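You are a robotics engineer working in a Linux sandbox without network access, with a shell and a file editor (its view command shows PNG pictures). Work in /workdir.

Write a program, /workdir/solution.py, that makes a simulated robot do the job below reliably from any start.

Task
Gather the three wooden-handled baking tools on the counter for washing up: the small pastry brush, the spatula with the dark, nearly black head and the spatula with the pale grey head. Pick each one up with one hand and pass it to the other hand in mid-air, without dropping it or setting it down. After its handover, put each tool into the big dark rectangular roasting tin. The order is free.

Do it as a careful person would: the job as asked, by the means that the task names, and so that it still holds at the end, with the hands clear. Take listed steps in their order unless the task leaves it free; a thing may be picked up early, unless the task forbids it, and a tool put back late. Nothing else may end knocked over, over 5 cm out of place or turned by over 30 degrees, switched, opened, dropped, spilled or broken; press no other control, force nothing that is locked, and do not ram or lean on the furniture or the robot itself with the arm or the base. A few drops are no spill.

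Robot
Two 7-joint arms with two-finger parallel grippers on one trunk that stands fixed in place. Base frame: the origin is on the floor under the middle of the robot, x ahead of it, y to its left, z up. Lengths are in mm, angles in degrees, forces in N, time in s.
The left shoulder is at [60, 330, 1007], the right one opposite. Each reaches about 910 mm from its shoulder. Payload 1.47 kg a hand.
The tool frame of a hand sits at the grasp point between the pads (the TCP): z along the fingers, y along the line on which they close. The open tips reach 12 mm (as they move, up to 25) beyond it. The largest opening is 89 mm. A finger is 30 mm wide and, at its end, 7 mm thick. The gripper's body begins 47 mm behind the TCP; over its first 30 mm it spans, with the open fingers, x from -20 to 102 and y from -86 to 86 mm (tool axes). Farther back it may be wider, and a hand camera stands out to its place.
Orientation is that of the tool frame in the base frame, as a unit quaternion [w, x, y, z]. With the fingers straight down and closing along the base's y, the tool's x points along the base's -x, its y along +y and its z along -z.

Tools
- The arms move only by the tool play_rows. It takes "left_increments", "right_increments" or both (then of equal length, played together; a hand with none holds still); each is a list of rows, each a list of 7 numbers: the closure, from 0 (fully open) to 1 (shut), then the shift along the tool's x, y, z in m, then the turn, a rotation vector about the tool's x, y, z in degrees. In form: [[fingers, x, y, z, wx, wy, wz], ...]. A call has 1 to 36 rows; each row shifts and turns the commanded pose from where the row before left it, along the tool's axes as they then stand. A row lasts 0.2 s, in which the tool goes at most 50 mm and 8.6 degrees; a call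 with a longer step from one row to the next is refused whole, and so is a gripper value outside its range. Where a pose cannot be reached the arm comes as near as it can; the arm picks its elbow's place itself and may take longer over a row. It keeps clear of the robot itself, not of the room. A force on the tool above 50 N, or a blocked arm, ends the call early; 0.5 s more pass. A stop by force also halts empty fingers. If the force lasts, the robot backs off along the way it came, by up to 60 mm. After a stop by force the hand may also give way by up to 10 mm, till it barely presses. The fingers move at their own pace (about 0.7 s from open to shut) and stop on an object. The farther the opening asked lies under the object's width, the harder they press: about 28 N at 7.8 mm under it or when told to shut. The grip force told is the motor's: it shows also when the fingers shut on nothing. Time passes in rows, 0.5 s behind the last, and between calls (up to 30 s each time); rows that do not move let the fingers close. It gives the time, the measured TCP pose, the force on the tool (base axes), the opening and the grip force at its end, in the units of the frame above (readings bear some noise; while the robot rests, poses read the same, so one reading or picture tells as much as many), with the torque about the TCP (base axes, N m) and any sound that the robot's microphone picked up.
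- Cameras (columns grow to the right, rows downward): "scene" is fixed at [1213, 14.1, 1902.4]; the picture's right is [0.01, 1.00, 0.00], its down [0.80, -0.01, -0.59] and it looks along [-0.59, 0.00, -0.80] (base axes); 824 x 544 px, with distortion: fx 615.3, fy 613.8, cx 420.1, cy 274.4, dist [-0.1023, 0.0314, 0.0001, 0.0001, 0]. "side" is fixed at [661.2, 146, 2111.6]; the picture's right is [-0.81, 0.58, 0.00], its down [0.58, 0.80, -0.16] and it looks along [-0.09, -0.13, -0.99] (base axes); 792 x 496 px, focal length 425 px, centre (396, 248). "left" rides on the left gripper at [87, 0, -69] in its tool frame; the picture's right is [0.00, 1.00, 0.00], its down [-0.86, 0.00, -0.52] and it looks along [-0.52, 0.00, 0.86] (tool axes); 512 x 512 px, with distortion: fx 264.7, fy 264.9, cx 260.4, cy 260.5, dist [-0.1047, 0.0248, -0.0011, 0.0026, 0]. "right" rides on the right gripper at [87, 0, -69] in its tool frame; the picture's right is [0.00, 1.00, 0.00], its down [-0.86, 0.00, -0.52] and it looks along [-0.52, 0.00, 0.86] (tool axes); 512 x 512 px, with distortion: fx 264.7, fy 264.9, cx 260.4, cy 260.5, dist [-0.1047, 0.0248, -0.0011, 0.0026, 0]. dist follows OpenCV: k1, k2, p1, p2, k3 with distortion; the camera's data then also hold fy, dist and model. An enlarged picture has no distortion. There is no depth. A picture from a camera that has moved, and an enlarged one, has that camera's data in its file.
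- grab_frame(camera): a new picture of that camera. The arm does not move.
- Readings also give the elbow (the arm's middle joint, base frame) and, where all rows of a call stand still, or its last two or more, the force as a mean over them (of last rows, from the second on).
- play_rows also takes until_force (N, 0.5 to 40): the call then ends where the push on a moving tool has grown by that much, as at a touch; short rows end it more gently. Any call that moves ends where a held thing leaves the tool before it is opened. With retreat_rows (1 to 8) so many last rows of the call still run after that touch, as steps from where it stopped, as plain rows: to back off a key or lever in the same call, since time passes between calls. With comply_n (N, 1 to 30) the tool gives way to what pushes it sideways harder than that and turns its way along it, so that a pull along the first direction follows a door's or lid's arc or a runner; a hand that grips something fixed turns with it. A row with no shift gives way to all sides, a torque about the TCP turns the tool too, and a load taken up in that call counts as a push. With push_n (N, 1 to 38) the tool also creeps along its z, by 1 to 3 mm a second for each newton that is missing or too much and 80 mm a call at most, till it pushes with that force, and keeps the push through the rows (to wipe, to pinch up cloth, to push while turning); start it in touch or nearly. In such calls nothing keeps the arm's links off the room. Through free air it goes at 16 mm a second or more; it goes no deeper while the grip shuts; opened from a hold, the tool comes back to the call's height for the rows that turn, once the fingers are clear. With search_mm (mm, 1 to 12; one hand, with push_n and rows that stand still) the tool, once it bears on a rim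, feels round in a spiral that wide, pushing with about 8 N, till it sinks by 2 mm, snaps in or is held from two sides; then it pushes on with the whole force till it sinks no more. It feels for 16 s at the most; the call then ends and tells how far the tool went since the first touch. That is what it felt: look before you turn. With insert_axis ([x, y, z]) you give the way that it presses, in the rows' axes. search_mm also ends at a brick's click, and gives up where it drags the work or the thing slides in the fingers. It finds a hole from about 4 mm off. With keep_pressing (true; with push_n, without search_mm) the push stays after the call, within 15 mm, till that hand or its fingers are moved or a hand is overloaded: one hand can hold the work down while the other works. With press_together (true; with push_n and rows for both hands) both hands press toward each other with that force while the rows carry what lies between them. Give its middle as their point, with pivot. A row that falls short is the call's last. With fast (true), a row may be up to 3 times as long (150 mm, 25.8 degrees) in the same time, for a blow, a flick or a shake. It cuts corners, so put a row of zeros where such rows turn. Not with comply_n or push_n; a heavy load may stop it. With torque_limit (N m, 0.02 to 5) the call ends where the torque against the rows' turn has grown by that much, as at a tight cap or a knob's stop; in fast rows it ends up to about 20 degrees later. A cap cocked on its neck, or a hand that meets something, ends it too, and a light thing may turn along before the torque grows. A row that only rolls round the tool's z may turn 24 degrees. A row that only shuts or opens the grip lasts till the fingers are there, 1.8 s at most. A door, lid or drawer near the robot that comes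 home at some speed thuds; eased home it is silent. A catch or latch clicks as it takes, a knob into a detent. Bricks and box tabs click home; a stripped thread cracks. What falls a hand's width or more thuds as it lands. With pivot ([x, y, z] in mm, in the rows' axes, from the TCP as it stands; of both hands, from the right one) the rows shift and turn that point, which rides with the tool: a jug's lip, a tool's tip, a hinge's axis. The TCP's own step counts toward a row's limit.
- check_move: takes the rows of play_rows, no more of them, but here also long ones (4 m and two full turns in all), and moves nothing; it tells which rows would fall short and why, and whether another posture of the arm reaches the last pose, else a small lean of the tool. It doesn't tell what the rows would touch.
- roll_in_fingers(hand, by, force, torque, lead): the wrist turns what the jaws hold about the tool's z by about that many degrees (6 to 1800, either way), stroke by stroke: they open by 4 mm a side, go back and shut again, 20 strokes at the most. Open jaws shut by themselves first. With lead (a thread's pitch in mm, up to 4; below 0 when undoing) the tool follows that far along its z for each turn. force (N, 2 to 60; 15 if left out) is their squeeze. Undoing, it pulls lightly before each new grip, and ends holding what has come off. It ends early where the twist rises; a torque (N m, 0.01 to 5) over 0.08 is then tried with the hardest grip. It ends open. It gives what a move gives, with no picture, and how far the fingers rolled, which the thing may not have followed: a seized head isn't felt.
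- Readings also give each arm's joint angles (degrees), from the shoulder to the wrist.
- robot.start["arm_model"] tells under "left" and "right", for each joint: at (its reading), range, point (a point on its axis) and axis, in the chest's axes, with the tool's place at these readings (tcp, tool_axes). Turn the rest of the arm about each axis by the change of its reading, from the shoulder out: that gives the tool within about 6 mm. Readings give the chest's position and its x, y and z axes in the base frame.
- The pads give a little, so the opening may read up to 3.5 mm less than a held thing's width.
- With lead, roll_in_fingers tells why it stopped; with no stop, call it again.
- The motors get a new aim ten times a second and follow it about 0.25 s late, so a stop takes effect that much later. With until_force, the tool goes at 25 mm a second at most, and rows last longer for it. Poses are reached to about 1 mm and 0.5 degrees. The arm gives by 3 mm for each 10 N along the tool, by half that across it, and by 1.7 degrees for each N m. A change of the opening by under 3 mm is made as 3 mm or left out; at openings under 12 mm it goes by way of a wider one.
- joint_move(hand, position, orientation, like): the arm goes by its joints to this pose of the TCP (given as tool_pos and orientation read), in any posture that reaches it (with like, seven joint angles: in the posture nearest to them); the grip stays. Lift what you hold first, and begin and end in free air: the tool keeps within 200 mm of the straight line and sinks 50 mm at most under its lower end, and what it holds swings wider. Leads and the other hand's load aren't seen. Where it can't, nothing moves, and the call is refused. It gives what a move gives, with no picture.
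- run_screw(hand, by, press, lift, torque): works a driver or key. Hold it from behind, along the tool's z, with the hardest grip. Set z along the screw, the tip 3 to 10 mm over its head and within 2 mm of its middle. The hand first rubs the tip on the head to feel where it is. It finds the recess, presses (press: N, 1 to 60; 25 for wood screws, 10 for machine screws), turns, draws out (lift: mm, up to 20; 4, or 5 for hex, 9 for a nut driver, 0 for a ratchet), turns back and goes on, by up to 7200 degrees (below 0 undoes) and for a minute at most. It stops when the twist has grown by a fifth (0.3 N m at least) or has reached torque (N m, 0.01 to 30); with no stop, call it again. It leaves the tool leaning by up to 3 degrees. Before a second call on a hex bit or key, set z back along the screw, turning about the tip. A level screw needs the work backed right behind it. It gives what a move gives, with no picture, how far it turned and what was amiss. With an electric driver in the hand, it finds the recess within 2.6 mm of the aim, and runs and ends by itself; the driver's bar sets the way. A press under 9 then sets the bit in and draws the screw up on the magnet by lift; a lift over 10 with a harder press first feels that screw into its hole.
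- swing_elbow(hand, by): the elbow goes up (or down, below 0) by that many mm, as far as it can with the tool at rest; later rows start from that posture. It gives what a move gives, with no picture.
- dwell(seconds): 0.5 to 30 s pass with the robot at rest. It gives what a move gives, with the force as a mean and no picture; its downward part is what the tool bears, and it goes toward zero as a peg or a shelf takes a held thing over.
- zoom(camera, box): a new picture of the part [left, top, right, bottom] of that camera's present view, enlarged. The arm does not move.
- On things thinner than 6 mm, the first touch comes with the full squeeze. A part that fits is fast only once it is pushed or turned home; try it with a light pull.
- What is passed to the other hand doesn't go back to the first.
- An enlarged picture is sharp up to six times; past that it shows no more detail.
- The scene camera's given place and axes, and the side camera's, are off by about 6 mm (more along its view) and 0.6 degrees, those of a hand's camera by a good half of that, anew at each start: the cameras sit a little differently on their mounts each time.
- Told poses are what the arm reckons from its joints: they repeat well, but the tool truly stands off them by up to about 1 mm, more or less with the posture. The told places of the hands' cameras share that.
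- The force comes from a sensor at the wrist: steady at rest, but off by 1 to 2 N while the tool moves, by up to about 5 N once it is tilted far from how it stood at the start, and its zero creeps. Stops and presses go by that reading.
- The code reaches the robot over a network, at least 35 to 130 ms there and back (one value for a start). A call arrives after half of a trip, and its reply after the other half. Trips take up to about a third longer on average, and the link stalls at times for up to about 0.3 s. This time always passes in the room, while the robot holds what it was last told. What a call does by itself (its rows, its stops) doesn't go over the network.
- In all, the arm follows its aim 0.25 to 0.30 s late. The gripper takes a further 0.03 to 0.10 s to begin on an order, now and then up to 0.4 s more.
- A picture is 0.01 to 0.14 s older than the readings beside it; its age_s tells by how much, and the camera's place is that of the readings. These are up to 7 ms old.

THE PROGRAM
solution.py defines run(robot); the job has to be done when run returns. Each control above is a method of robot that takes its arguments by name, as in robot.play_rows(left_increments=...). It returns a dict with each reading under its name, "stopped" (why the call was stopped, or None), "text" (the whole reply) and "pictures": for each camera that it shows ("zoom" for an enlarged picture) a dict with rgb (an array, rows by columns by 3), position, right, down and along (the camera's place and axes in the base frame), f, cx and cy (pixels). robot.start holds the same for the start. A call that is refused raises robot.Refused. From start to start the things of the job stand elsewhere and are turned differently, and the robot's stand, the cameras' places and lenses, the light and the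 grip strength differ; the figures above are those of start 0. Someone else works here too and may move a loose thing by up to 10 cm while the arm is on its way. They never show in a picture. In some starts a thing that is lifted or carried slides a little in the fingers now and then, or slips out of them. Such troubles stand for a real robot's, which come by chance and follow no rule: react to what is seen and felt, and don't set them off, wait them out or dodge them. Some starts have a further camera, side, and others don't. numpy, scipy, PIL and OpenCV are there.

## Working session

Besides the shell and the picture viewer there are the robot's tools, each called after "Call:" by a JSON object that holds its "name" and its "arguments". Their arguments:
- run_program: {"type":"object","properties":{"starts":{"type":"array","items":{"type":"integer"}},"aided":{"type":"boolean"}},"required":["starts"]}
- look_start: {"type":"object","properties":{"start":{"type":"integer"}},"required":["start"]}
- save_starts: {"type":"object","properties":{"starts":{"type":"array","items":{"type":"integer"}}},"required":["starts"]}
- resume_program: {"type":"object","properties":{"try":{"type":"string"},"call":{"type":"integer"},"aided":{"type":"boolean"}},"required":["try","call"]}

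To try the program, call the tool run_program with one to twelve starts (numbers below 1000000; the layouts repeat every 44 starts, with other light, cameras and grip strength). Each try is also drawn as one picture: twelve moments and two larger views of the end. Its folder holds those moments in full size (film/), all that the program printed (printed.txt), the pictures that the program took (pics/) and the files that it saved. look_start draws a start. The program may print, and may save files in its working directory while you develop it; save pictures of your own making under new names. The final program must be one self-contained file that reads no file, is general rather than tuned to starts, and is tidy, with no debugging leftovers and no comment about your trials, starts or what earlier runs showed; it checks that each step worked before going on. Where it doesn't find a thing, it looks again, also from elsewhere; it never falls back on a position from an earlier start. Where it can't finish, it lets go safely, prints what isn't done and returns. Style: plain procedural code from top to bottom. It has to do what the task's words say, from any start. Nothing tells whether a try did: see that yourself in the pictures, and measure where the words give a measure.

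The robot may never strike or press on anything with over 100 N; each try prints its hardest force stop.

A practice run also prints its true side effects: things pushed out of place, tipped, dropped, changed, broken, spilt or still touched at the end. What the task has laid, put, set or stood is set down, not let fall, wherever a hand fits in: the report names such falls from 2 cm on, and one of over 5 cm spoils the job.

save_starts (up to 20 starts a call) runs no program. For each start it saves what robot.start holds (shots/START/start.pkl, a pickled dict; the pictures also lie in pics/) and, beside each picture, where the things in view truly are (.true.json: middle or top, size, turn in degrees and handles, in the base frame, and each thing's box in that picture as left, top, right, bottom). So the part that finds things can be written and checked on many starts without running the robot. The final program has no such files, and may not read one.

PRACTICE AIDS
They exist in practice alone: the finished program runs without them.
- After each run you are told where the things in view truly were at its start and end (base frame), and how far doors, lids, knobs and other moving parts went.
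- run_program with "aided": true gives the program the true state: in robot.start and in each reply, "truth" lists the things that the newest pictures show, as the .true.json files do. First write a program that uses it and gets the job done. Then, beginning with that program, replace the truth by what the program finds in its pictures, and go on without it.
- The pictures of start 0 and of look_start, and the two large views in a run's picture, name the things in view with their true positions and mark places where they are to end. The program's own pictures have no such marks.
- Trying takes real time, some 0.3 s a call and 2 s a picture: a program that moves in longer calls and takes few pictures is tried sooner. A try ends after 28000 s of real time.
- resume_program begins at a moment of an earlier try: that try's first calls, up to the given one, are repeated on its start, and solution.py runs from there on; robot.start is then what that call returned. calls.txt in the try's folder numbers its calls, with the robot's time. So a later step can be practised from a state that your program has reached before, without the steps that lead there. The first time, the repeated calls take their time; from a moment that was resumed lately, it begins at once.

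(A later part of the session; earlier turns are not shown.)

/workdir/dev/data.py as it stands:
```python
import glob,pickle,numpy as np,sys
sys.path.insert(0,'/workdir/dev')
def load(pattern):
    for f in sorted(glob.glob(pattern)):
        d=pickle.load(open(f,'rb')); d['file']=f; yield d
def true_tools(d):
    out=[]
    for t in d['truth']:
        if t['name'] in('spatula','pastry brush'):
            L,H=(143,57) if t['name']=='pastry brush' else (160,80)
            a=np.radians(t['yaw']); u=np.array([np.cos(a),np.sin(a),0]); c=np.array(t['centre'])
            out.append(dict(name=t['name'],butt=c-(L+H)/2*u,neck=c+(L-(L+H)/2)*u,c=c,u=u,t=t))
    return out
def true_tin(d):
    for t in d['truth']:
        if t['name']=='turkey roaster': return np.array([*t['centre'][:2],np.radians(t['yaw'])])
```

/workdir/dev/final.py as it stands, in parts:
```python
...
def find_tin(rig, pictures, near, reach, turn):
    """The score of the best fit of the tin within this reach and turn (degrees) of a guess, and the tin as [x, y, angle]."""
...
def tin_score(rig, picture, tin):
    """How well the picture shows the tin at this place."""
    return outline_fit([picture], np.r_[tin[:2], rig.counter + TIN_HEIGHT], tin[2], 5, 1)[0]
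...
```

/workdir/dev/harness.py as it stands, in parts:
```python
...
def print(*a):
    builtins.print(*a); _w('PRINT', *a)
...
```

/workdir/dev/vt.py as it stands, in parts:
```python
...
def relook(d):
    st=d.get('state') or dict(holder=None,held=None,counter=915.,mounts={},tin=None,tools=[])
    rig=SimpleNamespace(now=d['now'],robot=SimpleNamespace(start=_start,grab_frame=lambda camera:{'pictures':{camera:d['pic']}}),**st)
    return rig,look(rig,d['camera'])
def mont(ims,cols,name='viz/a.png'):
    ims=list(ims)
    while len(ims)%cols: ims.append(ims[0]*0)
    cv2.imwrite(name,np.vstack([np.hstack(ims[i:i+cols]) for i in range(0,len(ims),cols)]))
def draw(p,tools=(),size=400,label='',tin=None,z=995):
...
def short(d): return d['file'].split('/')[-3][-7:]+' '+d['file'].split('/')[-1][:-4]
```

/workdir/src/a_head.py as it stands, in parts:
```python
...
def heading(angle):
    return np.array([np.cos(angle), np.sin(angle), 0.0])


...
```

Call:
{"name": "run_program", "arguments": {"starts": [56,57,58,59,60,61,62,63,64,65,66,67]}}

```text
start 56: the program ran to its end; ended at 272 s after 158 calls; force stops 0; side effects: none; picture: runs/012_start56/film.png
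truly, at the start (base frame, mm): pastry brush middle [479.0, -96.0, 923.0], turned 122.0 degrees; turkey roaster middle [583.0, -378.0, 955.0], turned 7.0 degrees; spatula middle [604.0, 73.0, 922.0], turned -163.0 degrees; spatula middle [439.0, 274.0, 922.0], turned 95.0 degrees
truly, at the end (base frame, mm): pastry brush middle [585.0, -383.0, 927.0], turned -173.0 degrees; turkey roaster middle [583.0, -378.0, 955.0], turned 7.0 degrees; spatula middle [575.0, -331.0, 926.0], turned -173.0 degrees; spatula middle [589.0, -441.0, 926.0], turned -174.0 degrees; sugar jar middle [479.0, 580.0, 962.0], turned 180.0 degrees; paper towel roll middle [635.0, -648.0, 1077.0], turned 180.0 degrees
truly, parts that move: tortilla press lid turns from 0 (shut) to 100 (open) degrees: 100 at the start, 100 to 100 on the way, 100 at the end
The dark spatula was passed to the right hand and lies in the tin.
The pale spatula was passed to the right hand and lies in the tin.
The pastry brush was passed to the right hand and lies in the tin.

start 57: the program ran to its end; ended at 262 s after 158 calls; force stops 0; side effects: none; picture: runs/012_start57/film.png
truly, at the start (base frame, mm): pastry brush middle [720.0, 155.0, 923.0], turned 69.0 degrees; turkey roaster middle [550.0, -320.0, 955.0], turned -5.0 degrees; spatula middle [459.0, 47.0, 922.0], turned 131.0 degrees; spatula middle [609.0, 135.0, 922.0], turned -96.0 degrees
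truly, at the end (base frame, mm): pastry brush middle [543.0, -304.0, 927.0], turned -5.0 degrees; turkey roaster middle [550.0, -320.0, 955.0], turned -5.0 degrees; spatula middle [545.0, -368.0, 926.0], turned 174.0 degrees; spatula middle [556.0, -252.0, 926.0], turned -7.0 degrees; paper towel roll middle [635.0, -598.0, 1077.0], turned 180.0 degrees; sugar jar middle [479.0, 630.0, 962.0], turned 180.0 degrees
truly, parts that move: tortilla press lid turns from 0 (shut) to 100 (open) degrees: 100 at the start, 100 to 100 on the way, 100 at the end; salad spinner crank turns from 0 (shut) to 360 (open) degrees: -0 at the start, -0 to -0 on the way, -0 at the end; salad spinner lid turns from 0 (shut) to 100 (open) degrees: -0 at the start, -0 to -0 on the way, -0 at the end; spinner basket turns from 0 (shut) to 360 (open) degrees: -0 at the start, -0 to -0 on the way, -0 at the end; nut cracker lever turns from -60 (shut) to 0 (open) degrees: -60 at the start, -60 to -60 on the way, -60 at the end
The dark spatula was passed to the right hand and lies in the tin.
The pale spatula was passed to the right hand and lies in the tin.
The pastry brush was passed to the right hand and lies in the tin.

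start 58: the program ran to its end; ended at 316 s after 189 calls; force stops 0; side effects: none; picture: runs/012_start58/film.png
truly, at the start (base frame, mm): pastry brush middle [771.0, -3.0, 923.0], turned 123.0 degrees; turkey roaster middle [605.0, -300.0, 955.0], turned -175.0 degrees; spatula middle [520.0, 245.0, 922.0], turned -59.0 degrees; spatula middle [722.0, 323.0, 922.0], turned 49.0 degrees
truly, at the end (base frame, mm): pastry brush middle [579.0, -301.0, 927.0], turned -175.0 degrees; turkey roaster middle [605.0, -300.0, 955.0], turned -175.0 degrees; spatula middle [602.0, -236.0, 926.0], turned 5.0 degrees; spatula middle [610.0, -344.0, 926.0], turned 5.0 degrees; sugar jar middle [578.0, 630.0, 962.0], turned 180.0 degrees
truly, parts that move: spinner basket turns from 0 (shut) to 360 (open) degrees: -0 at the start, -0 to -0 on the way, -0 at the end; salad spinner crank turns from 0 (shut) to 360 (open) degrees: -0 at the start, -0 to -0 on the way, -0 at the end; salad spinner lid turns from 0 (shut) to 100 (open) degrees: -0 at the start, -0 to -0 on the way, -0 at the end; tortilla press lid turns from 0 (shut) to 100 (open) degrees: 100 at the start, 100 to 100 on the way, 100 at the end
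The dark spatula was passed to the right hand and lies in the tin.
The pale spatula was passed to the right hand and lies in the tin.
The pastry brush was passed to the right hand and lies in the tin.

start 59: the program ran to its end; ended at 280 s after 158 calls; force stops 0; side effects: none; picture: runs/012_start59/film.png
truly, at the start (base frame, mm): pastry brush middle [604.0, -65.0, 923.0], turned -32.0 degrees; turkey roaster middle [681.0, -374.0, 955.0], turned 92.0 degrees; spatula middle [518.0, 165.0, 922.0], turned -97.0 degrees; spatula middle [705.0, 303.0, 922.0], turned 104.0 degrees
truly, at the end (base frame, mm): pastry brush middle [688.0, -358.0, 927.0], turned -88.0 degrees; turkey roaster middle [681.0, -374.0, 955.0], turned 92.0 degrees; spatula middle [745.0, -367.0, 926.0], turned -87.0 degrees; spatula middle [620.0, -371.0, 926.0], turned 92.0 degrees; sugar jar middle [578.0, 580.0, 962.0], turned 180.0 degrees
truly, parts that move: nut cracker lever turns from -60 (shut) to 0 (open) degrees: -60 at the start, -60 to -60 on the way, -60 at the end
The dark spatula was passed to the right hand and lies in the tin.
The pale spatula was passed to the right hand and lies in the tin.
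The pastry brush was passed to the right hand and lies in the tin.

start 60: the program ran to its end; ended at 291 s after 168 calls; force stops 0; side effects: none; picture: runs/012_start60/film.png
truly, at the start (base frame, mm): pastry brush middle [696.0, 9.0, 923.0], turned -79.0 degrees; turkey roaster middle [622.0, -286.0, 955.0], turned -18.0 degrees; spatula middle [543.0, 131.0, 922.0], turned -80.0 degrees; spatula middle [740.0, 405.0, 922.0], turned 59.0 degrees
truly, at the end (base frame, mm): pastry brush middle [610.0, -281.0, 927.0], turned -17.0 degrees; turkey roaster middle [622.0, -286.0, 955.0], turned -18.0 degrees; spatula middle [602.0, -340.0, 926.0], turned -19.0 degrees; spatula middle [641.0, -221.0, 926.0], turned -19.0 degrees; paper towel roll middle [685.0, -548.0, 1077.0], turned 180.0 degrees
truly, parts that move: tortilla press lid turns from 0 (shut) to 100 (open) degrees: 100 at the start, 100 to 100 on the way, 100 at the end; nut cracker lever turns from -60 (shut) to 0 (open) degrees: -60 at the start, -60 to -60 on the way, -60 at the end; salad spinner crank turns from 0 (shut) to 360 (open) degrees: -0 at the start, -0 to -0 on the way, -0 at the end; salad spinner lid turns from 0 (shut) to 100 (open) degrees: -0 at the start, -0 to -0 on the way, -0 at the end; spinner basket turns from 0 (shut) to 360 (open) degrees: -0 at the start, -0 to -0 on the way, -0 at the end
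The dark spatula was passed to the right hand and lies in the tin.
The pale spatula was passed to the right hand and lies in the tin.
The pastry brush was passed to the right hand and lies in the tin.

start 61: the program ran to its end; ended at 271 s after 161 calls; force stops 0; side effects: none; picture: runs/012_start61/film.png
truly, at the start (base frame, mm): pastry brush middle [457.0, -47.0, 923.0], turned -102.0 degrees; turkey roaster middle [638.0, -310.0, 955.0], turned 180.0 degrees; spatula middle [485.0, 246.0, 922.0], turned -50.0 degrees; spatula middle [718.0, 87.0, 922.0], turned -103.0 degrees
truly, at the end (base frame, mm): pastry brush middle [613.0, -303.0, 927.0], turned 0.0 degrees; turkey roaster middle [638.0, -310.0, 955.0], turned 180.0 degrees; spatula middle [637.0, -354.0, 926.0], turned 0.0 degrees; spatula middle [637.0, -258.0, 926.0], turned 0.0 degrees; sugar jar middle [479.0, 580.0, 962.0], turned 180.0 degrees; paper towel roll middle [635.0, -648.0, 1077.0], turned 180.0 degrees
truly, parts that move: tortilla press lid turns from 0 (shut) to 100 (open) degrees: 100 at the start, 100 to 100 on the way, 100 at the end; salad spinner lid turns from 0 (shut) to 100 (open) degrees: -0 at the start, -0 to -0 on the way, -0 at the end; spinner basket turns from 0 (shut) to 360 (open) degrees: -0 at the start, -0 to -0 on the way, -0 at the end
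The dark spatula was passed to the right hand and lies in the tin.
The pale spatula was passed to the right hand and lies in the tin.
The pastry brush was passed to the right hand and lies in the tin.

start 62: the program ran to its end; ended at 663 s after 354 calls; force stops 0; side effects: none; picture: runs/012_start62/film.png
truly, at the start (base frame, mm): pastry brush middle [676.0, 112.0, 923.0], turned 72.0 degrees; turkey roaster middle [727.0, -238.0, 955.0], turned 85.0 degrees; spatula middle [512.0, 125.0, 922.0], turned 83.0 degrees; spatula middle [511.0, 397.0, 922.0], turned 53.0 degrees
truly, at the end (base frame, mm): pastry brush middle [730.0, -212.0, 927.0], turned 85.0 degrees; turkey roaster middle [727.0, -238.0, 955.0], turned 85.0 degrees; spatula middle [680.0, -235.0, 926.0], turned -95.0 degrees; spatula middle [775.0, -240.0, 926.0], turned 85.0 degrees; paper towel roll middle [685.0, -548.0, 1077.0], turned 180.0 degrees
truly, parts that move: tortilla press lid turns from 0 (shut) to 100 (open) degrees: 100 at the start, 100 to 100 on the way, 100 at the end
The dark spatula was passed to the right hand and lies in the tin.
The pale spatula was passed to the right hand and lies in the tin.
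Setback: the left hand found no way down to the pastry brush.
Setback: the left hand found no way down to the pastry brush.
Setback: the left hand found no way down to the pastry brush.
Setback: the left hand found no way down to the pastry brush.
Setback: the left hand found no way down to the pastry brush.
The pastry brush was passed to the right hand and lies in the tin.

start 63: the program ran to its end; ended at 278 s after 158 calls; force stops 0; side effects: none; picture: runs/012_start63/film.png
truly, at the start (base frame, mm): pastry brush middle [555.0, -116.0, 923.0], turned 3.0 degrees; turkey roaster middle [713.0, -371.0, 955.0], turned 95.0 degrees; spatula middle [524.0, 96.0, 922.0], turned 98.0 degrees; spatula middle [539.0, 400.0, 922.0], turned 173.0 degrees
truly, at the end (base frame, mm): pastry brush middle [720.0, -379.0, 927.0], turned 94.0 degrees; turkey roaster middle [713.0, -371.0, 955.0], turned 95.0 degrees; spatula middle [663.0, -371.0, 926.0], turned 95.0 degrees; spatula middle [773.0, -348.0, 926.0], turned 95.0 degrees; sugar jar middle [529.0, 580.0, 962.0], turned 180.0 degrees; paper towel roll middle [685.0, -648.0, 1077.0], turned 180.0 degrees
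truly, parts that move: tortilla press lid turns from 0 (shut) to 100 (open) degrees: 100 at the start, 100 to 100 on the way, 100 at the end; back pasta roller turns from 0 (shut) to 360 (open) degrees: -0 at the start, -0 to -0 on the way, -0 at the end; pasta roller crank turns from 0 (shut) to 360 (open) degrees: -0 at the start, -0 to -0 on the way, -0 at the end
The dark spatula was passed to the right hand and lies in the tin.
The pale spatula was passed to the right hand and lies in the tin.
The pastry brush was passed to the right hand and lies in the tin.

start 64: the program ran to its end; ended at 280 s after 165 calls; force stops 0; side effects: none; picture: runs/012_start64/film.png
truly, at the start (base frame, mm): pastry brush middle [770.0, -11.0, 923.0], turned 48.0 degrees; turkey roaster middle [524.0, -304.0, 955.0], turned 177.0 degrees; spatula middle [472.0, 262.0, 922.0], turned 16.0 degrees; spatula middle [783.0, 392.0, 922.0], turned -96.0 degrees
truly, at the end (base frame, mm): pastry brush middle [509.0, -303.0, 927.0], turned -3.0 degrees; turkey roaster middle [524.0, -304.0, 955.0], turned 177.0 degrees; spatula middle [520.0, -360.0, 926.0], turned -4.0 degrees; spatula middle [525.0, -255.0, 926.0], turned 177.0 degrees; paper towel roll middle [685.0, -598.0, 1077.0], turned 180.0 degrees; sugar jar middle [529.0, 630.0, 962.0], turned 180.0 degrees
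truly, parts that move: nut cracker lever turns from -60 (shut) to 0 (open) degrees: -60 at the start, -60 to -60 on the way, -60 at the end; salad spinner crank turns from 0 (shut) to 360 (open) degrees: -0 at the start, -0 to -0 on the way, -0 at the end; salad spinner lid turns from 0 (shut) to 100 (open) degrees: -0 at the start, -0 to -0 on the way, -0 at the end; spinner basket turns from 0 (shut) to 360 (open) degrees: -0 at the start, -0 to -0 on the way, -0 at the end; tortilla press lid turns from 0 (shut) to 100 (open) degrees: 100 at the start, 100 to 100 on the way, 100 at the end
The dark spatula was passed to the right hand and lies in the tin.
The pale spatula was passed to the right hand and lies in the tin.
The pastry brush was passed to the right hand and lies in the tin.

start 65: the program ran to its end; ended at 267 s after 161 calls; force stops 0; side effects: none; picture: runs/012_start65/film.png
truly, at the start (base frame, mm): pastry brush middle [803.0, 169.0, 923.0], turned 109.0 degrees; turkey roaster middle [527.0, -189.0, 955.0], turned 13.0 degrees; spatula middle [500.0, 29.0, 922.0], turned 1.0 degrees; spatula middle [504.0, 463.0, 922.0], turned 14.0 degrees
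truly, at the end (base frame, mm): pastry brush middle [504.0, -193.0, 927.0], turned -167.0 degrees; turkey roaster middle [527.0, -189.0, 955.0], turned 13.0 degrees; spatula middle [537.0, -232.0, 926.0], turned 12.0 degrees; spatula middle [514.0, -124.0, 926.0], turned 13.0 degrees; paper towel roll middle [685.0, -548.0, 1077.0], turned 180.0 degrees
truly, parts that move: salad spinner crank turns from 0 (shut) to 360 (open) degrees: -0 at the start, -0 to -0 on the way, -0 at the end; salad spinner lid turns from 0 (shut) to 100 (open) degrees: -0 at the start, -0 to -0 on the way, -0 at the end; spinner basket turns from 0 (shut) to 360 (open) degrees: -0 at the start, -0 to -0 on the way, -0 at the end; tortilla press lid turns from 0 (shut) to 100 (open) degrees: 100 at the start, 100 to 100 on the way, 100 at the end
The dark spatula was passed to the right hand and lies in the tin.
The pale spatula was passed to the right hand and lies in the tin.
The pastry brush was passed to the right hand and lies in the tin.

start 66: the program ran to its end; ended at 267 s after 161 calls; force stops 0; side effects: none; picture: runs/012_start66/film.png
truly, at the start (base frame, mm): pastry brush middle [513.0, 47.0, 923.0], turned -17.0 degrees; turkey roaster middle [578.0, -204.0, 955.0], turned 95.0 degrees; spatula middle [544.0, 239.0, 922.0], turned 169.0 degrees; spatula middle [802.0, 254.0, 922.0], turned 94.0 degrees
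truly, at the end (base frame, mm): pastry brush middle [575.0, -165.0, 927.0], turned -85.0 degrees; turkey roaster middle [578.0, -204.0, 955.0], turned 95.0 degrees; spatula middle [532.0, -207.0, 926.0], turned -85.0 degrees; spatula middle [627.0, -200.0, 926.0], turned -85.0 degrees; sugar jar middle [529.0, 580.0, 962.0], turned 180.0 degrees; paper towel roll middle [685.0, -648.0, 1077.0], turned 180.0 degrees
truly, parts that move: nut cracker lever turns from -60 (shut) to 0 (open) degrees: -60 at the start, -60 to -60 on the way, -60 at the end; spinner basket turns from 0 (shut) to 360 (open) degrees: -0 at the start, -0 to -0 on the way, -0 at the end; salad spinner crank turns from 0 (shut) to 360 (open) degrees: -0 at the start, -0 to -0 on the way, -0 at the end
The dark spatula was passed to the right hand and lies in the tin.
The pale spatula was passed to the right hand and lies in the tin.
The pastry brush was passed to the right hand and lies in the tin.

start 67: the program ran to its end; ended at 277 s after 168 calls; force stops 0; side effects: none; picture: runs/012_start67/film.png
truly, at the start (base frame, mm): pastry brush middle [755.0, -58.0, 923.0], turned 177.0 degrees; turkey roaster middle [650.0, -305.0, 955.0], turned 180.0 degrees; spatula middle [730.0, 271.0, 922.0], turned 39.0 degrees; spatula middle [502.0, 208.0, 922.0], turned 78.0 degrees
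truly, at the end (base frame, mm): pastry brush middle [622.0, -309.0, 927.0], turned -180.0 degrees; turkey roaster middle [650.0, -305.0, 955.0], turned 180.0 degrees; spatula middle [649.0, -363.0, 926.0], turned -1.0 degrees; spatula middle [647.0, -256.0, 926.0], turned 180.0 degrees; paper towel roll middle [685.0, -598.0, 1077.0], turned 180.0 degrees; sugar jar middle [529.0, 630.0, 962.0], turned 180.0 degrees
truly, parts that move: tortilla press lid turns from 0 (shut) to 100 (open) degrees: 100 at the start, 100 to 100 on the way, 100 at the end; nut cracker lever turns from -60 (shut) to 0 (open) degrees: -60 at the start, -60 to -60 on the way, -60 at the end; spinner basket turns from 0 (shut) to 360 (open) degrees: -0 at the start, -0 to -0 on the way, -0 at the end; salad spinner crank turns from 0 (shut) to 360 (open) degrees: -0 at the start, -0 to -0 on the way, -0 at the end; salad spinner lid turns from 0 (shut) to 100 (open) degrees: -0 at the start, -0 to -0 on the way, -0 at the end
The dark spatula was passed to the right hand and lies in the tin.
The pale spatula was passed to the right hand and lies in the tin.
The pastry brush was passed to the right hand and lies in the tin.
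```

```bash
cd /workdir; for s in 56 57 58 59 60 61 62 63 64 65 66 67; do echo -n "$s: "; grep -E "= (tin_has_moved|still_in_place)|REFUSED" runs/012_start$s/log.txt | awk '{printf "%s ", ($2=="tin_has_moved"? "T":($2=="REFUSED"?"REF":"S")) substr($3,1,1)}' | cut -c1-200; echo; done; grep -n -A45 "PRINT The pale" runs/012_start62/log.txt | cut -c1-220
```

```text
56: ST TF TF ST TF TF ST TF TF 

57: ST TF TF ST TF TF ST TF TF 

58: ST TF TT ST TF TT ST REFh TF TT 

59: ST TF TF ST TF TF ST TF TF 

60: ST TF TF ST TF TT ST TF TF 

61: ST TF TF ST TF TF ST TF TF 

62: ST TF TF ST TF TF ST TF TF 

63: ST TF TF ST TF TF ST TF TF 

64: ST TF TF ST TF TF ST REFh TF TF 

65: ST TF TF ST TF TF ST TF TF 

66: ST TF TF ST TF TF ST TF TF 

67: ST TF TT ST TF TF ST TF TF 

144:PRINT The pale spatula was passed to the right hand and lies in the tin.
145-112 203.2 l take_up>pick_up>hover_over>travel [607, 152, 1149] F [-0.1, 0.1, -0.1] w 88.9 88.9 q [18, 28, 0, 48, 0, 104, 90]   
146-113 204.2 l take_up>pick_up>hover_over>travel [658, 135, 1068] F [0.1, 0.5, 0.1] w 88.9 88.9 q [18, 38, -1, 47, 0, 95, 90]   
147-114 PIC 26 left lookfor counter 914.8 tin [727.0, -237.0, 86.0]
148-   = identify 1 bars; None | None | brush [667, 84, 922] 72 sc 4.4 cov 1.00 pale 0.9
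149-115 208.9 l take_up>pick_up>hover_over>travel [605, 150, 1149] F [-0.1, 0.4, 0.5] w 88.9 88.9 q [16, 27, 5, 50, -2, 103, -89]   
150-116 210.0 l take_up>pick_up>hover_over>travel [657, 132, 1070] F [0.4, -0.6, -0.3] w 88.9 88.9 q [16, 37, 5, 48, -3, 95, -89]   
151-117 PIC 27 left lookfor counter 914.8 tin [727.0, -237.0, 86.0]
152-   = identify 1 bars; None | None | brush [669, 90, 922] 72 sc 4.3 cov 0.99 pale 0.8
153-118 214.7 l take_up>pick_up>hover_over>travel [606, 155, 1149] F [-0.1, 0.4, 0.3] w 88.9 88.9 q [18, 27, 0, 50, 0, 103, 90]   
154-119 215.8 l take_up>pick_up>hover_over>travel [659, 138, 1070] F [0.2, 0.0, -0.1] w 88.9 88.9 q [18, 37, 0, 48, 0, 95, 90]   
155-120 PIC 28 left lookfor counter 914.8 tin [727.0, -237.0, 86.0]
156-   = identify 1 bars; None | None | brush [667, 85, 922] 72 sc 4.4 cov 1.00 pale 0.9
157-121 220.5 l take_up>pick_up>hover_over>travel [605, 151, 1149] F [0.3, 0.0, 0.0] w 88.9 88.9 q [16, 27, 4, 50, -2, 103, -89]   
158-122 221.5 l take_up>pick_up>hover_over>travel [656, 134, 1069] F [-0.5, 0.2, -0.6] w 88.9 88.9 q [16, 36, 4, 49, -2, 95, -89]   
159-123 PIC 29 left lookfor counter 914.8 tin [727.0, -237.0, 86.0]
160-   = identify 1 bars; None | None | brush [669, 90, 922] 72 sc 4.3 cov 0.99 pale 0.8
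161-124 226.3 l take_up>pick_up>hover_over>travel [606, 155, 1149] F [0.4, 0.2, 0.0] w 88.9 88.9 q [18, 27, -1, 50, 0, 103, 89]   
162-125 227.3 l take_up>pick_up>hover_over>travel [658, 138, 1070] F [0.2, 0.3, -0.5] w 88.9 88.9 q [18, 37, -1, 48, 1, 95, 89]   
163-126 PIC 30 left lookfor counter 914.8 tin [727.0, -237.0, 86.0]
164-   = identify 1 bars; None | None | brush [667, 84, 922] 72 sc 4.4 cov 1.00 pale 0.9
165-127 232.1 l take_up>pick_up>hover_over>travel [605, 150, 1149] F [-0.2, 0.4, -0.4] w 88.9 88.9 q [17, 27, 2, 50, -1, 102, -89]   
166-128 233.9 l take_up>pick_up>hover_over>travel [656, 132, 1070] F [0.1, 0.3, -0.2] w 88.9 88.9 q [17, 37, 2, 48, -1, 95, -89]   
167-129 PIC 31 left lookfor counter 914.8 tin [727.0, -237.0, 86.0]
168-   = identify 1 bars; None | None | brush [669, 90, 922] 72 sc 4.3 cov 0.99 pale 0.8
169-PRINT Setback: the left hand found no way down to the pastry brush.
170-130 235.9 r recover [380, -390, 1265] F [0.0, -0.1, -0.3] w 88.9 88.9 q [-15, -43, 0, 114, 7, 80, -15]   
171-131 237.5 l recover>back_off>slide [590, 155, 1169] F [0.4, 0.5, -0.1] w 88.9 88.9 q [17, 26, 3, 49, -1, 106, -89]   
172-132 240.6 l recover>rest>travel [380, 389, 1266] F [0.0, 0.4, 0.1] w 88.9 88.9 q [-16, -43, 0, 114, 8, 80, -16]   
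173-133 242.4 r find_things>survey>travel [480, -260, 1266] F [0.4, -0.3, -0.4] w 88.9 88.9 q [6, 4, 4, 61, 0, 115, 10]   
174-134 PIC 32 right survey counter 914.8 tin [727.0, -237.0, 86.0]
175-135 244.4 r find_things>survey>travel [520, -300, 1265] F [0.2, -0.2, -0.4] w 88.9 88.9 q [18, -9, 1, 86, -31, 90, 66]   
176-136 PIC 33 right survey counter 914.8 tin [727.0, -237.0, 86.0]
177-137 247.3 r find_things>survey>travel [561, -170, 1265] F [0.1, -0.3, -0.2] w 88.9 88.9 q [15, -6, -5, 87, 18, 73, -36]   
178-138 PIC 34 right survey counter 914.8 tin [727.0, -237.0, 86.0]
179-139 249.8 r find_things>survey>rest>travel [381, -390, 1265] F [0.1, 0.1, -0.2] w 88.9 88.9 q [-15, -43, 0, 114, 8, 80, -15]   
180-140 251.6 l find_things>survey>travel [481, 260, 1265] F [0.4, -0.2, -0.2] w 88.9 88.9 q [6, 4, 4, 60, 0, 115, 10]   
181-141 PIC 35 left survey counter 914.8 tin [727.0, -237.0, 86.0]
182-142 253.6 l find_things>survey>travel [520, 300, 1265] F [0.4, -0.5, 0.1] w 88.9 88.9 q [17, -9, 2, 87, -30, 90, 66]   
183-143 PIC 36 left survey counter 914.8 tin [727.0, -237.0, 86.0]
184-144 256.5 l find_things>survey>travel [561, 170, 1265] F [-0.1, 0.3, 0.2] w 88.9 88.9 q [15, -6, -4, 87, 18, 73, -35]   
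185-145 PIC 37 left survey counter 914.8 tin [727.0, -237.0, 86.0]
186-146 258.1 l find_things>survey>rest>travel [380, 390, 1266] F [0.2, -0.2, 0.5] w 88.9 88.9 q [-16, -43, 0, 114, 8, 80, -15]   
187-   = find_tin 0.39 [716.7, -235.2, 85.0]
188-147 266.8 r find_things>survey>look_over_tin>travel [684, -234, 1265] F [0.4, -0.1, -0.3] w 88.9 88.9 q [6, 13, 6, 64, -8, 70, 12]   
189-148 PIC 38 right lookovertin counter 914.8 tin [717.0, -235.0, 85.0]
```

```bash
cd /workdir && grep -h -B2 -A3 REFUSED runs/012_start*/log.txt | cut -c1-330; cat > dev/t9.py <<'EOF'
from vt import *
rng=np.random.default_rng(0); ims=[]; tot=[0,0,0,0]
for run in sorted(glob.glob(sys.argv[1])):
    out=[]
    for d in load(run+'/data/*scene*.pkl'):
        rig,p=relook(d)
        if d['tag']!='tinhasmoved':
            sc,before=find_tin(rig,[p],rig.tin,130,6); out.append(f'[ref {sc:.2f} {np.round((before-rig.tin)[:2]).astype(int).tolist()}]'); k=0; continue
        best,t=find_tin(rig,[p],before,110,15); known=tin_score(rig,p,before)
        hits=0
        for _ in range(8):
            b2=before+np.r_[rng.uniform(50,100)*heading(rng.uniform(0,7))[:2],np.radians(rng.uniform(-8,8))]
            hits+=best>tin_score(rig,p,b2)+0.15
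        out.append(f'{known:.2f}+{best-known:.2f} h{hits}')
        if best>known+.15 and len(ims)<6: ims.append(draw(p,[],520,short(d),before)[:350])
    print(run[-2:],' '.join(out))
mont(ims,3)
EOF
python3 dev/t9.py 'runs/012_start*'
```

```text
145 249.6 l hand_over>present>travel [520, 100, 1116] F [-0.1, -0.4, 0.2] w 14.0 88.9 q [18, -6, 4, 105, 13, 65, -39]   
146 251.8 l hand_over>present>travel [519, 100, 1115] F [-0.2, -0.5, -0.1] w 14.0 88.9 q [28, -7, 3, 106, -11, 64, 34]   
147 REFUSED hand_over>present>travel it found no way there; nothing moved [519.6069028272196, 21.799694769355725, 1115.2]
148 255.7 l hand_over>present>travel>slide [520, 22, 1116] F [0.2, -0.6, 0.3] w 14.0 88.9 q [46, -8, -28, 133, 112, 58, -43]   
149 258.4 r hand_over>measure_held>travel [512, -27, 1234] F [-0.4, 0.4, -0.6] w 14.0 88.9 q [33, -5, 3, 89, -6, 68, 40]   
150 PIC 32 right measureheld counter 915.2 tin [606.0, -298.0, 5.0]
--
131 229.3 l hand_over>present>travel [520, 100, 1116] F [0.1, -0.1, 0.2] w 13.6 88.8 q [32, -6, -1, 105, -14, 66, 86]   
132 231.2 l hand_over>present>travel [520, 100, 1116] F [0.3, 0.0, -0.3] w 13.6 88.8 q [33, -4, -3, 101, -8, 70, 32]   
133 REFUSED hand_over>present>travel it found no way there; nothing moved [532.2664468556644, 23.641298489025854, 1116.3916947563037]
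134 235.0 l hand_over>present>travel>slide [532, 24, 1116] F [0.1, 0.1, 0.1] w 13.6 88.8 q [38, -3, -24, 129, 107, 66, -40]   
135 237.0 r hand_over>measure_held>travel [510, -25, 1234] F [0.4, -0.4, -0.8] w 13.6 88.8 q [34, -5, 2, 89, -6, 68, 40]   
136 PIC 28 right measureheld counter 916.4 tin [523.0, -311.0, -3.0]
56 [ref 1.03 [-6, 1]] 0.78+0.00 h8 0.81+0.00 h8 [ref 1.03 [-5, 2]] 0.75+0.06 h8 0.73+0.04 h8 [ref 1.00 [-5, -4]] 0.73+0.05 h8 0.77+0.01 h8
57 [ref 0.64 [17, -8]] 0.38+0.03 h8 0.35+0.05 h8 [ref 0.54 [18, -12]] 0.44+0.03 h8 0.42+0.04 h7 [ref 0.57 [17, -7]] 0.45+0.02 h8 0.44+0.01 h7
58 [ref 0.70 [24, -90]] 0.43+0.13 h7 0.30+0.29 h8 [ref 0.72 [24, -90]] [ref 0.74 [24, -89]] 0.57+0.13 h8 0.53+0.18 h8 [ref 0.72 [20, 20]] [ref 0.69 [19, -4]] 0.47+0.13 h8 0.61+0.16 h8 [ref 0.68 [19, -3]]
59 [ref 1.02 [-9, -3]] 0.87+0.00 h8 0.92+0.00 h8 [ref 1.02 [-9, -3]] 0.74+0.02 h8 0.88+0.00 h8 [ref 0.98 [-9, -4]] 0.84+0.00 h8 0.88+0.00 h8
60 [ref 0.67 [18, -1]] 0.59+0.03 h7 0.55+0.04 h8 [ref 0.59 [-4, -54]] 0.53+0.07 h8 0.29+0.26 h8 [ref 0.57 [-4, -54]] [ref 0.52 [24, -7]] 0.53+0.05 h8 0.54+0.05 h8
61 [ref 0.77 [-8, 0]] 0.70+-0.00 h8 0.66+-0.00 h8 [ref 0.60 [8, 5]] 0.61+0.04 h8 0.62+0.05 h8 [ref 0.68 [47, 1]] 0.58+0.08 h8 0.55+0.12 h8
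62 [ref 0.72 [-1, 2]] 0.64+0.01 h8 0.58+0.02 h8 [ref 0.63 [1, 2]] 0.74+0.01 h8 0.75+0.01 h8 [ref 0.72 [-1, 1]] 0.78+0.02 h8 0.79+0.01 h8
63 [ref 0.75 [13, 5]] 0.73+0.00 h8 0.63+0.01 h8 [ref 0.70 [16, 5]] 0.71+0.03 h8 0.72+0.03 h8 [ref 0.77 [14, 5]] 0.76+0.00 h8 0.76+0.00 h8
64 [ref 0.93 [-3, -14]] 1.00+0.00 h8 0.92+0.00 h8 [ref 0.95 [-3, -11]] 0.97+0.02 h8 0.91+-0.00 h8 [ref 0.93 [7, -2]] 0.95+0.01 h8 0.93+-0.00 h8
65 [ref 0.82 [-10, 1]] 0.48+0.00 h8 0.47+0.00 h8 [ref 0.83 [-14, 1]] 0.54+0.00 h8 0.50+0.00 h8 [ref 0.83 [-14, 1]] 0.51+0.00 h8 0.48+0.00 h8
66 [ref 1.11 [9, -3]] 0.98+0.00 h8 0.98+0.00 h8 [ref 1.12 [8, -3]] 0.92+0.00 h8 0.95+0.00 h8 [ref 1.09 [8, -3]] 0.94+0.00 h8 0.96+0.00 h8
67 [ref 0.63 [17, 74]] 0.58+0.06 h8 0.50+0.19 h8 [ref 0.71 [17, -15]] [ref 0.67 [17, -14]] 0.66+0.04 h8 0.70+-0.00 h8 [ref 0.68 [17, -14]] 0.61+0.08 h8 0.70+-0.00 h8
```

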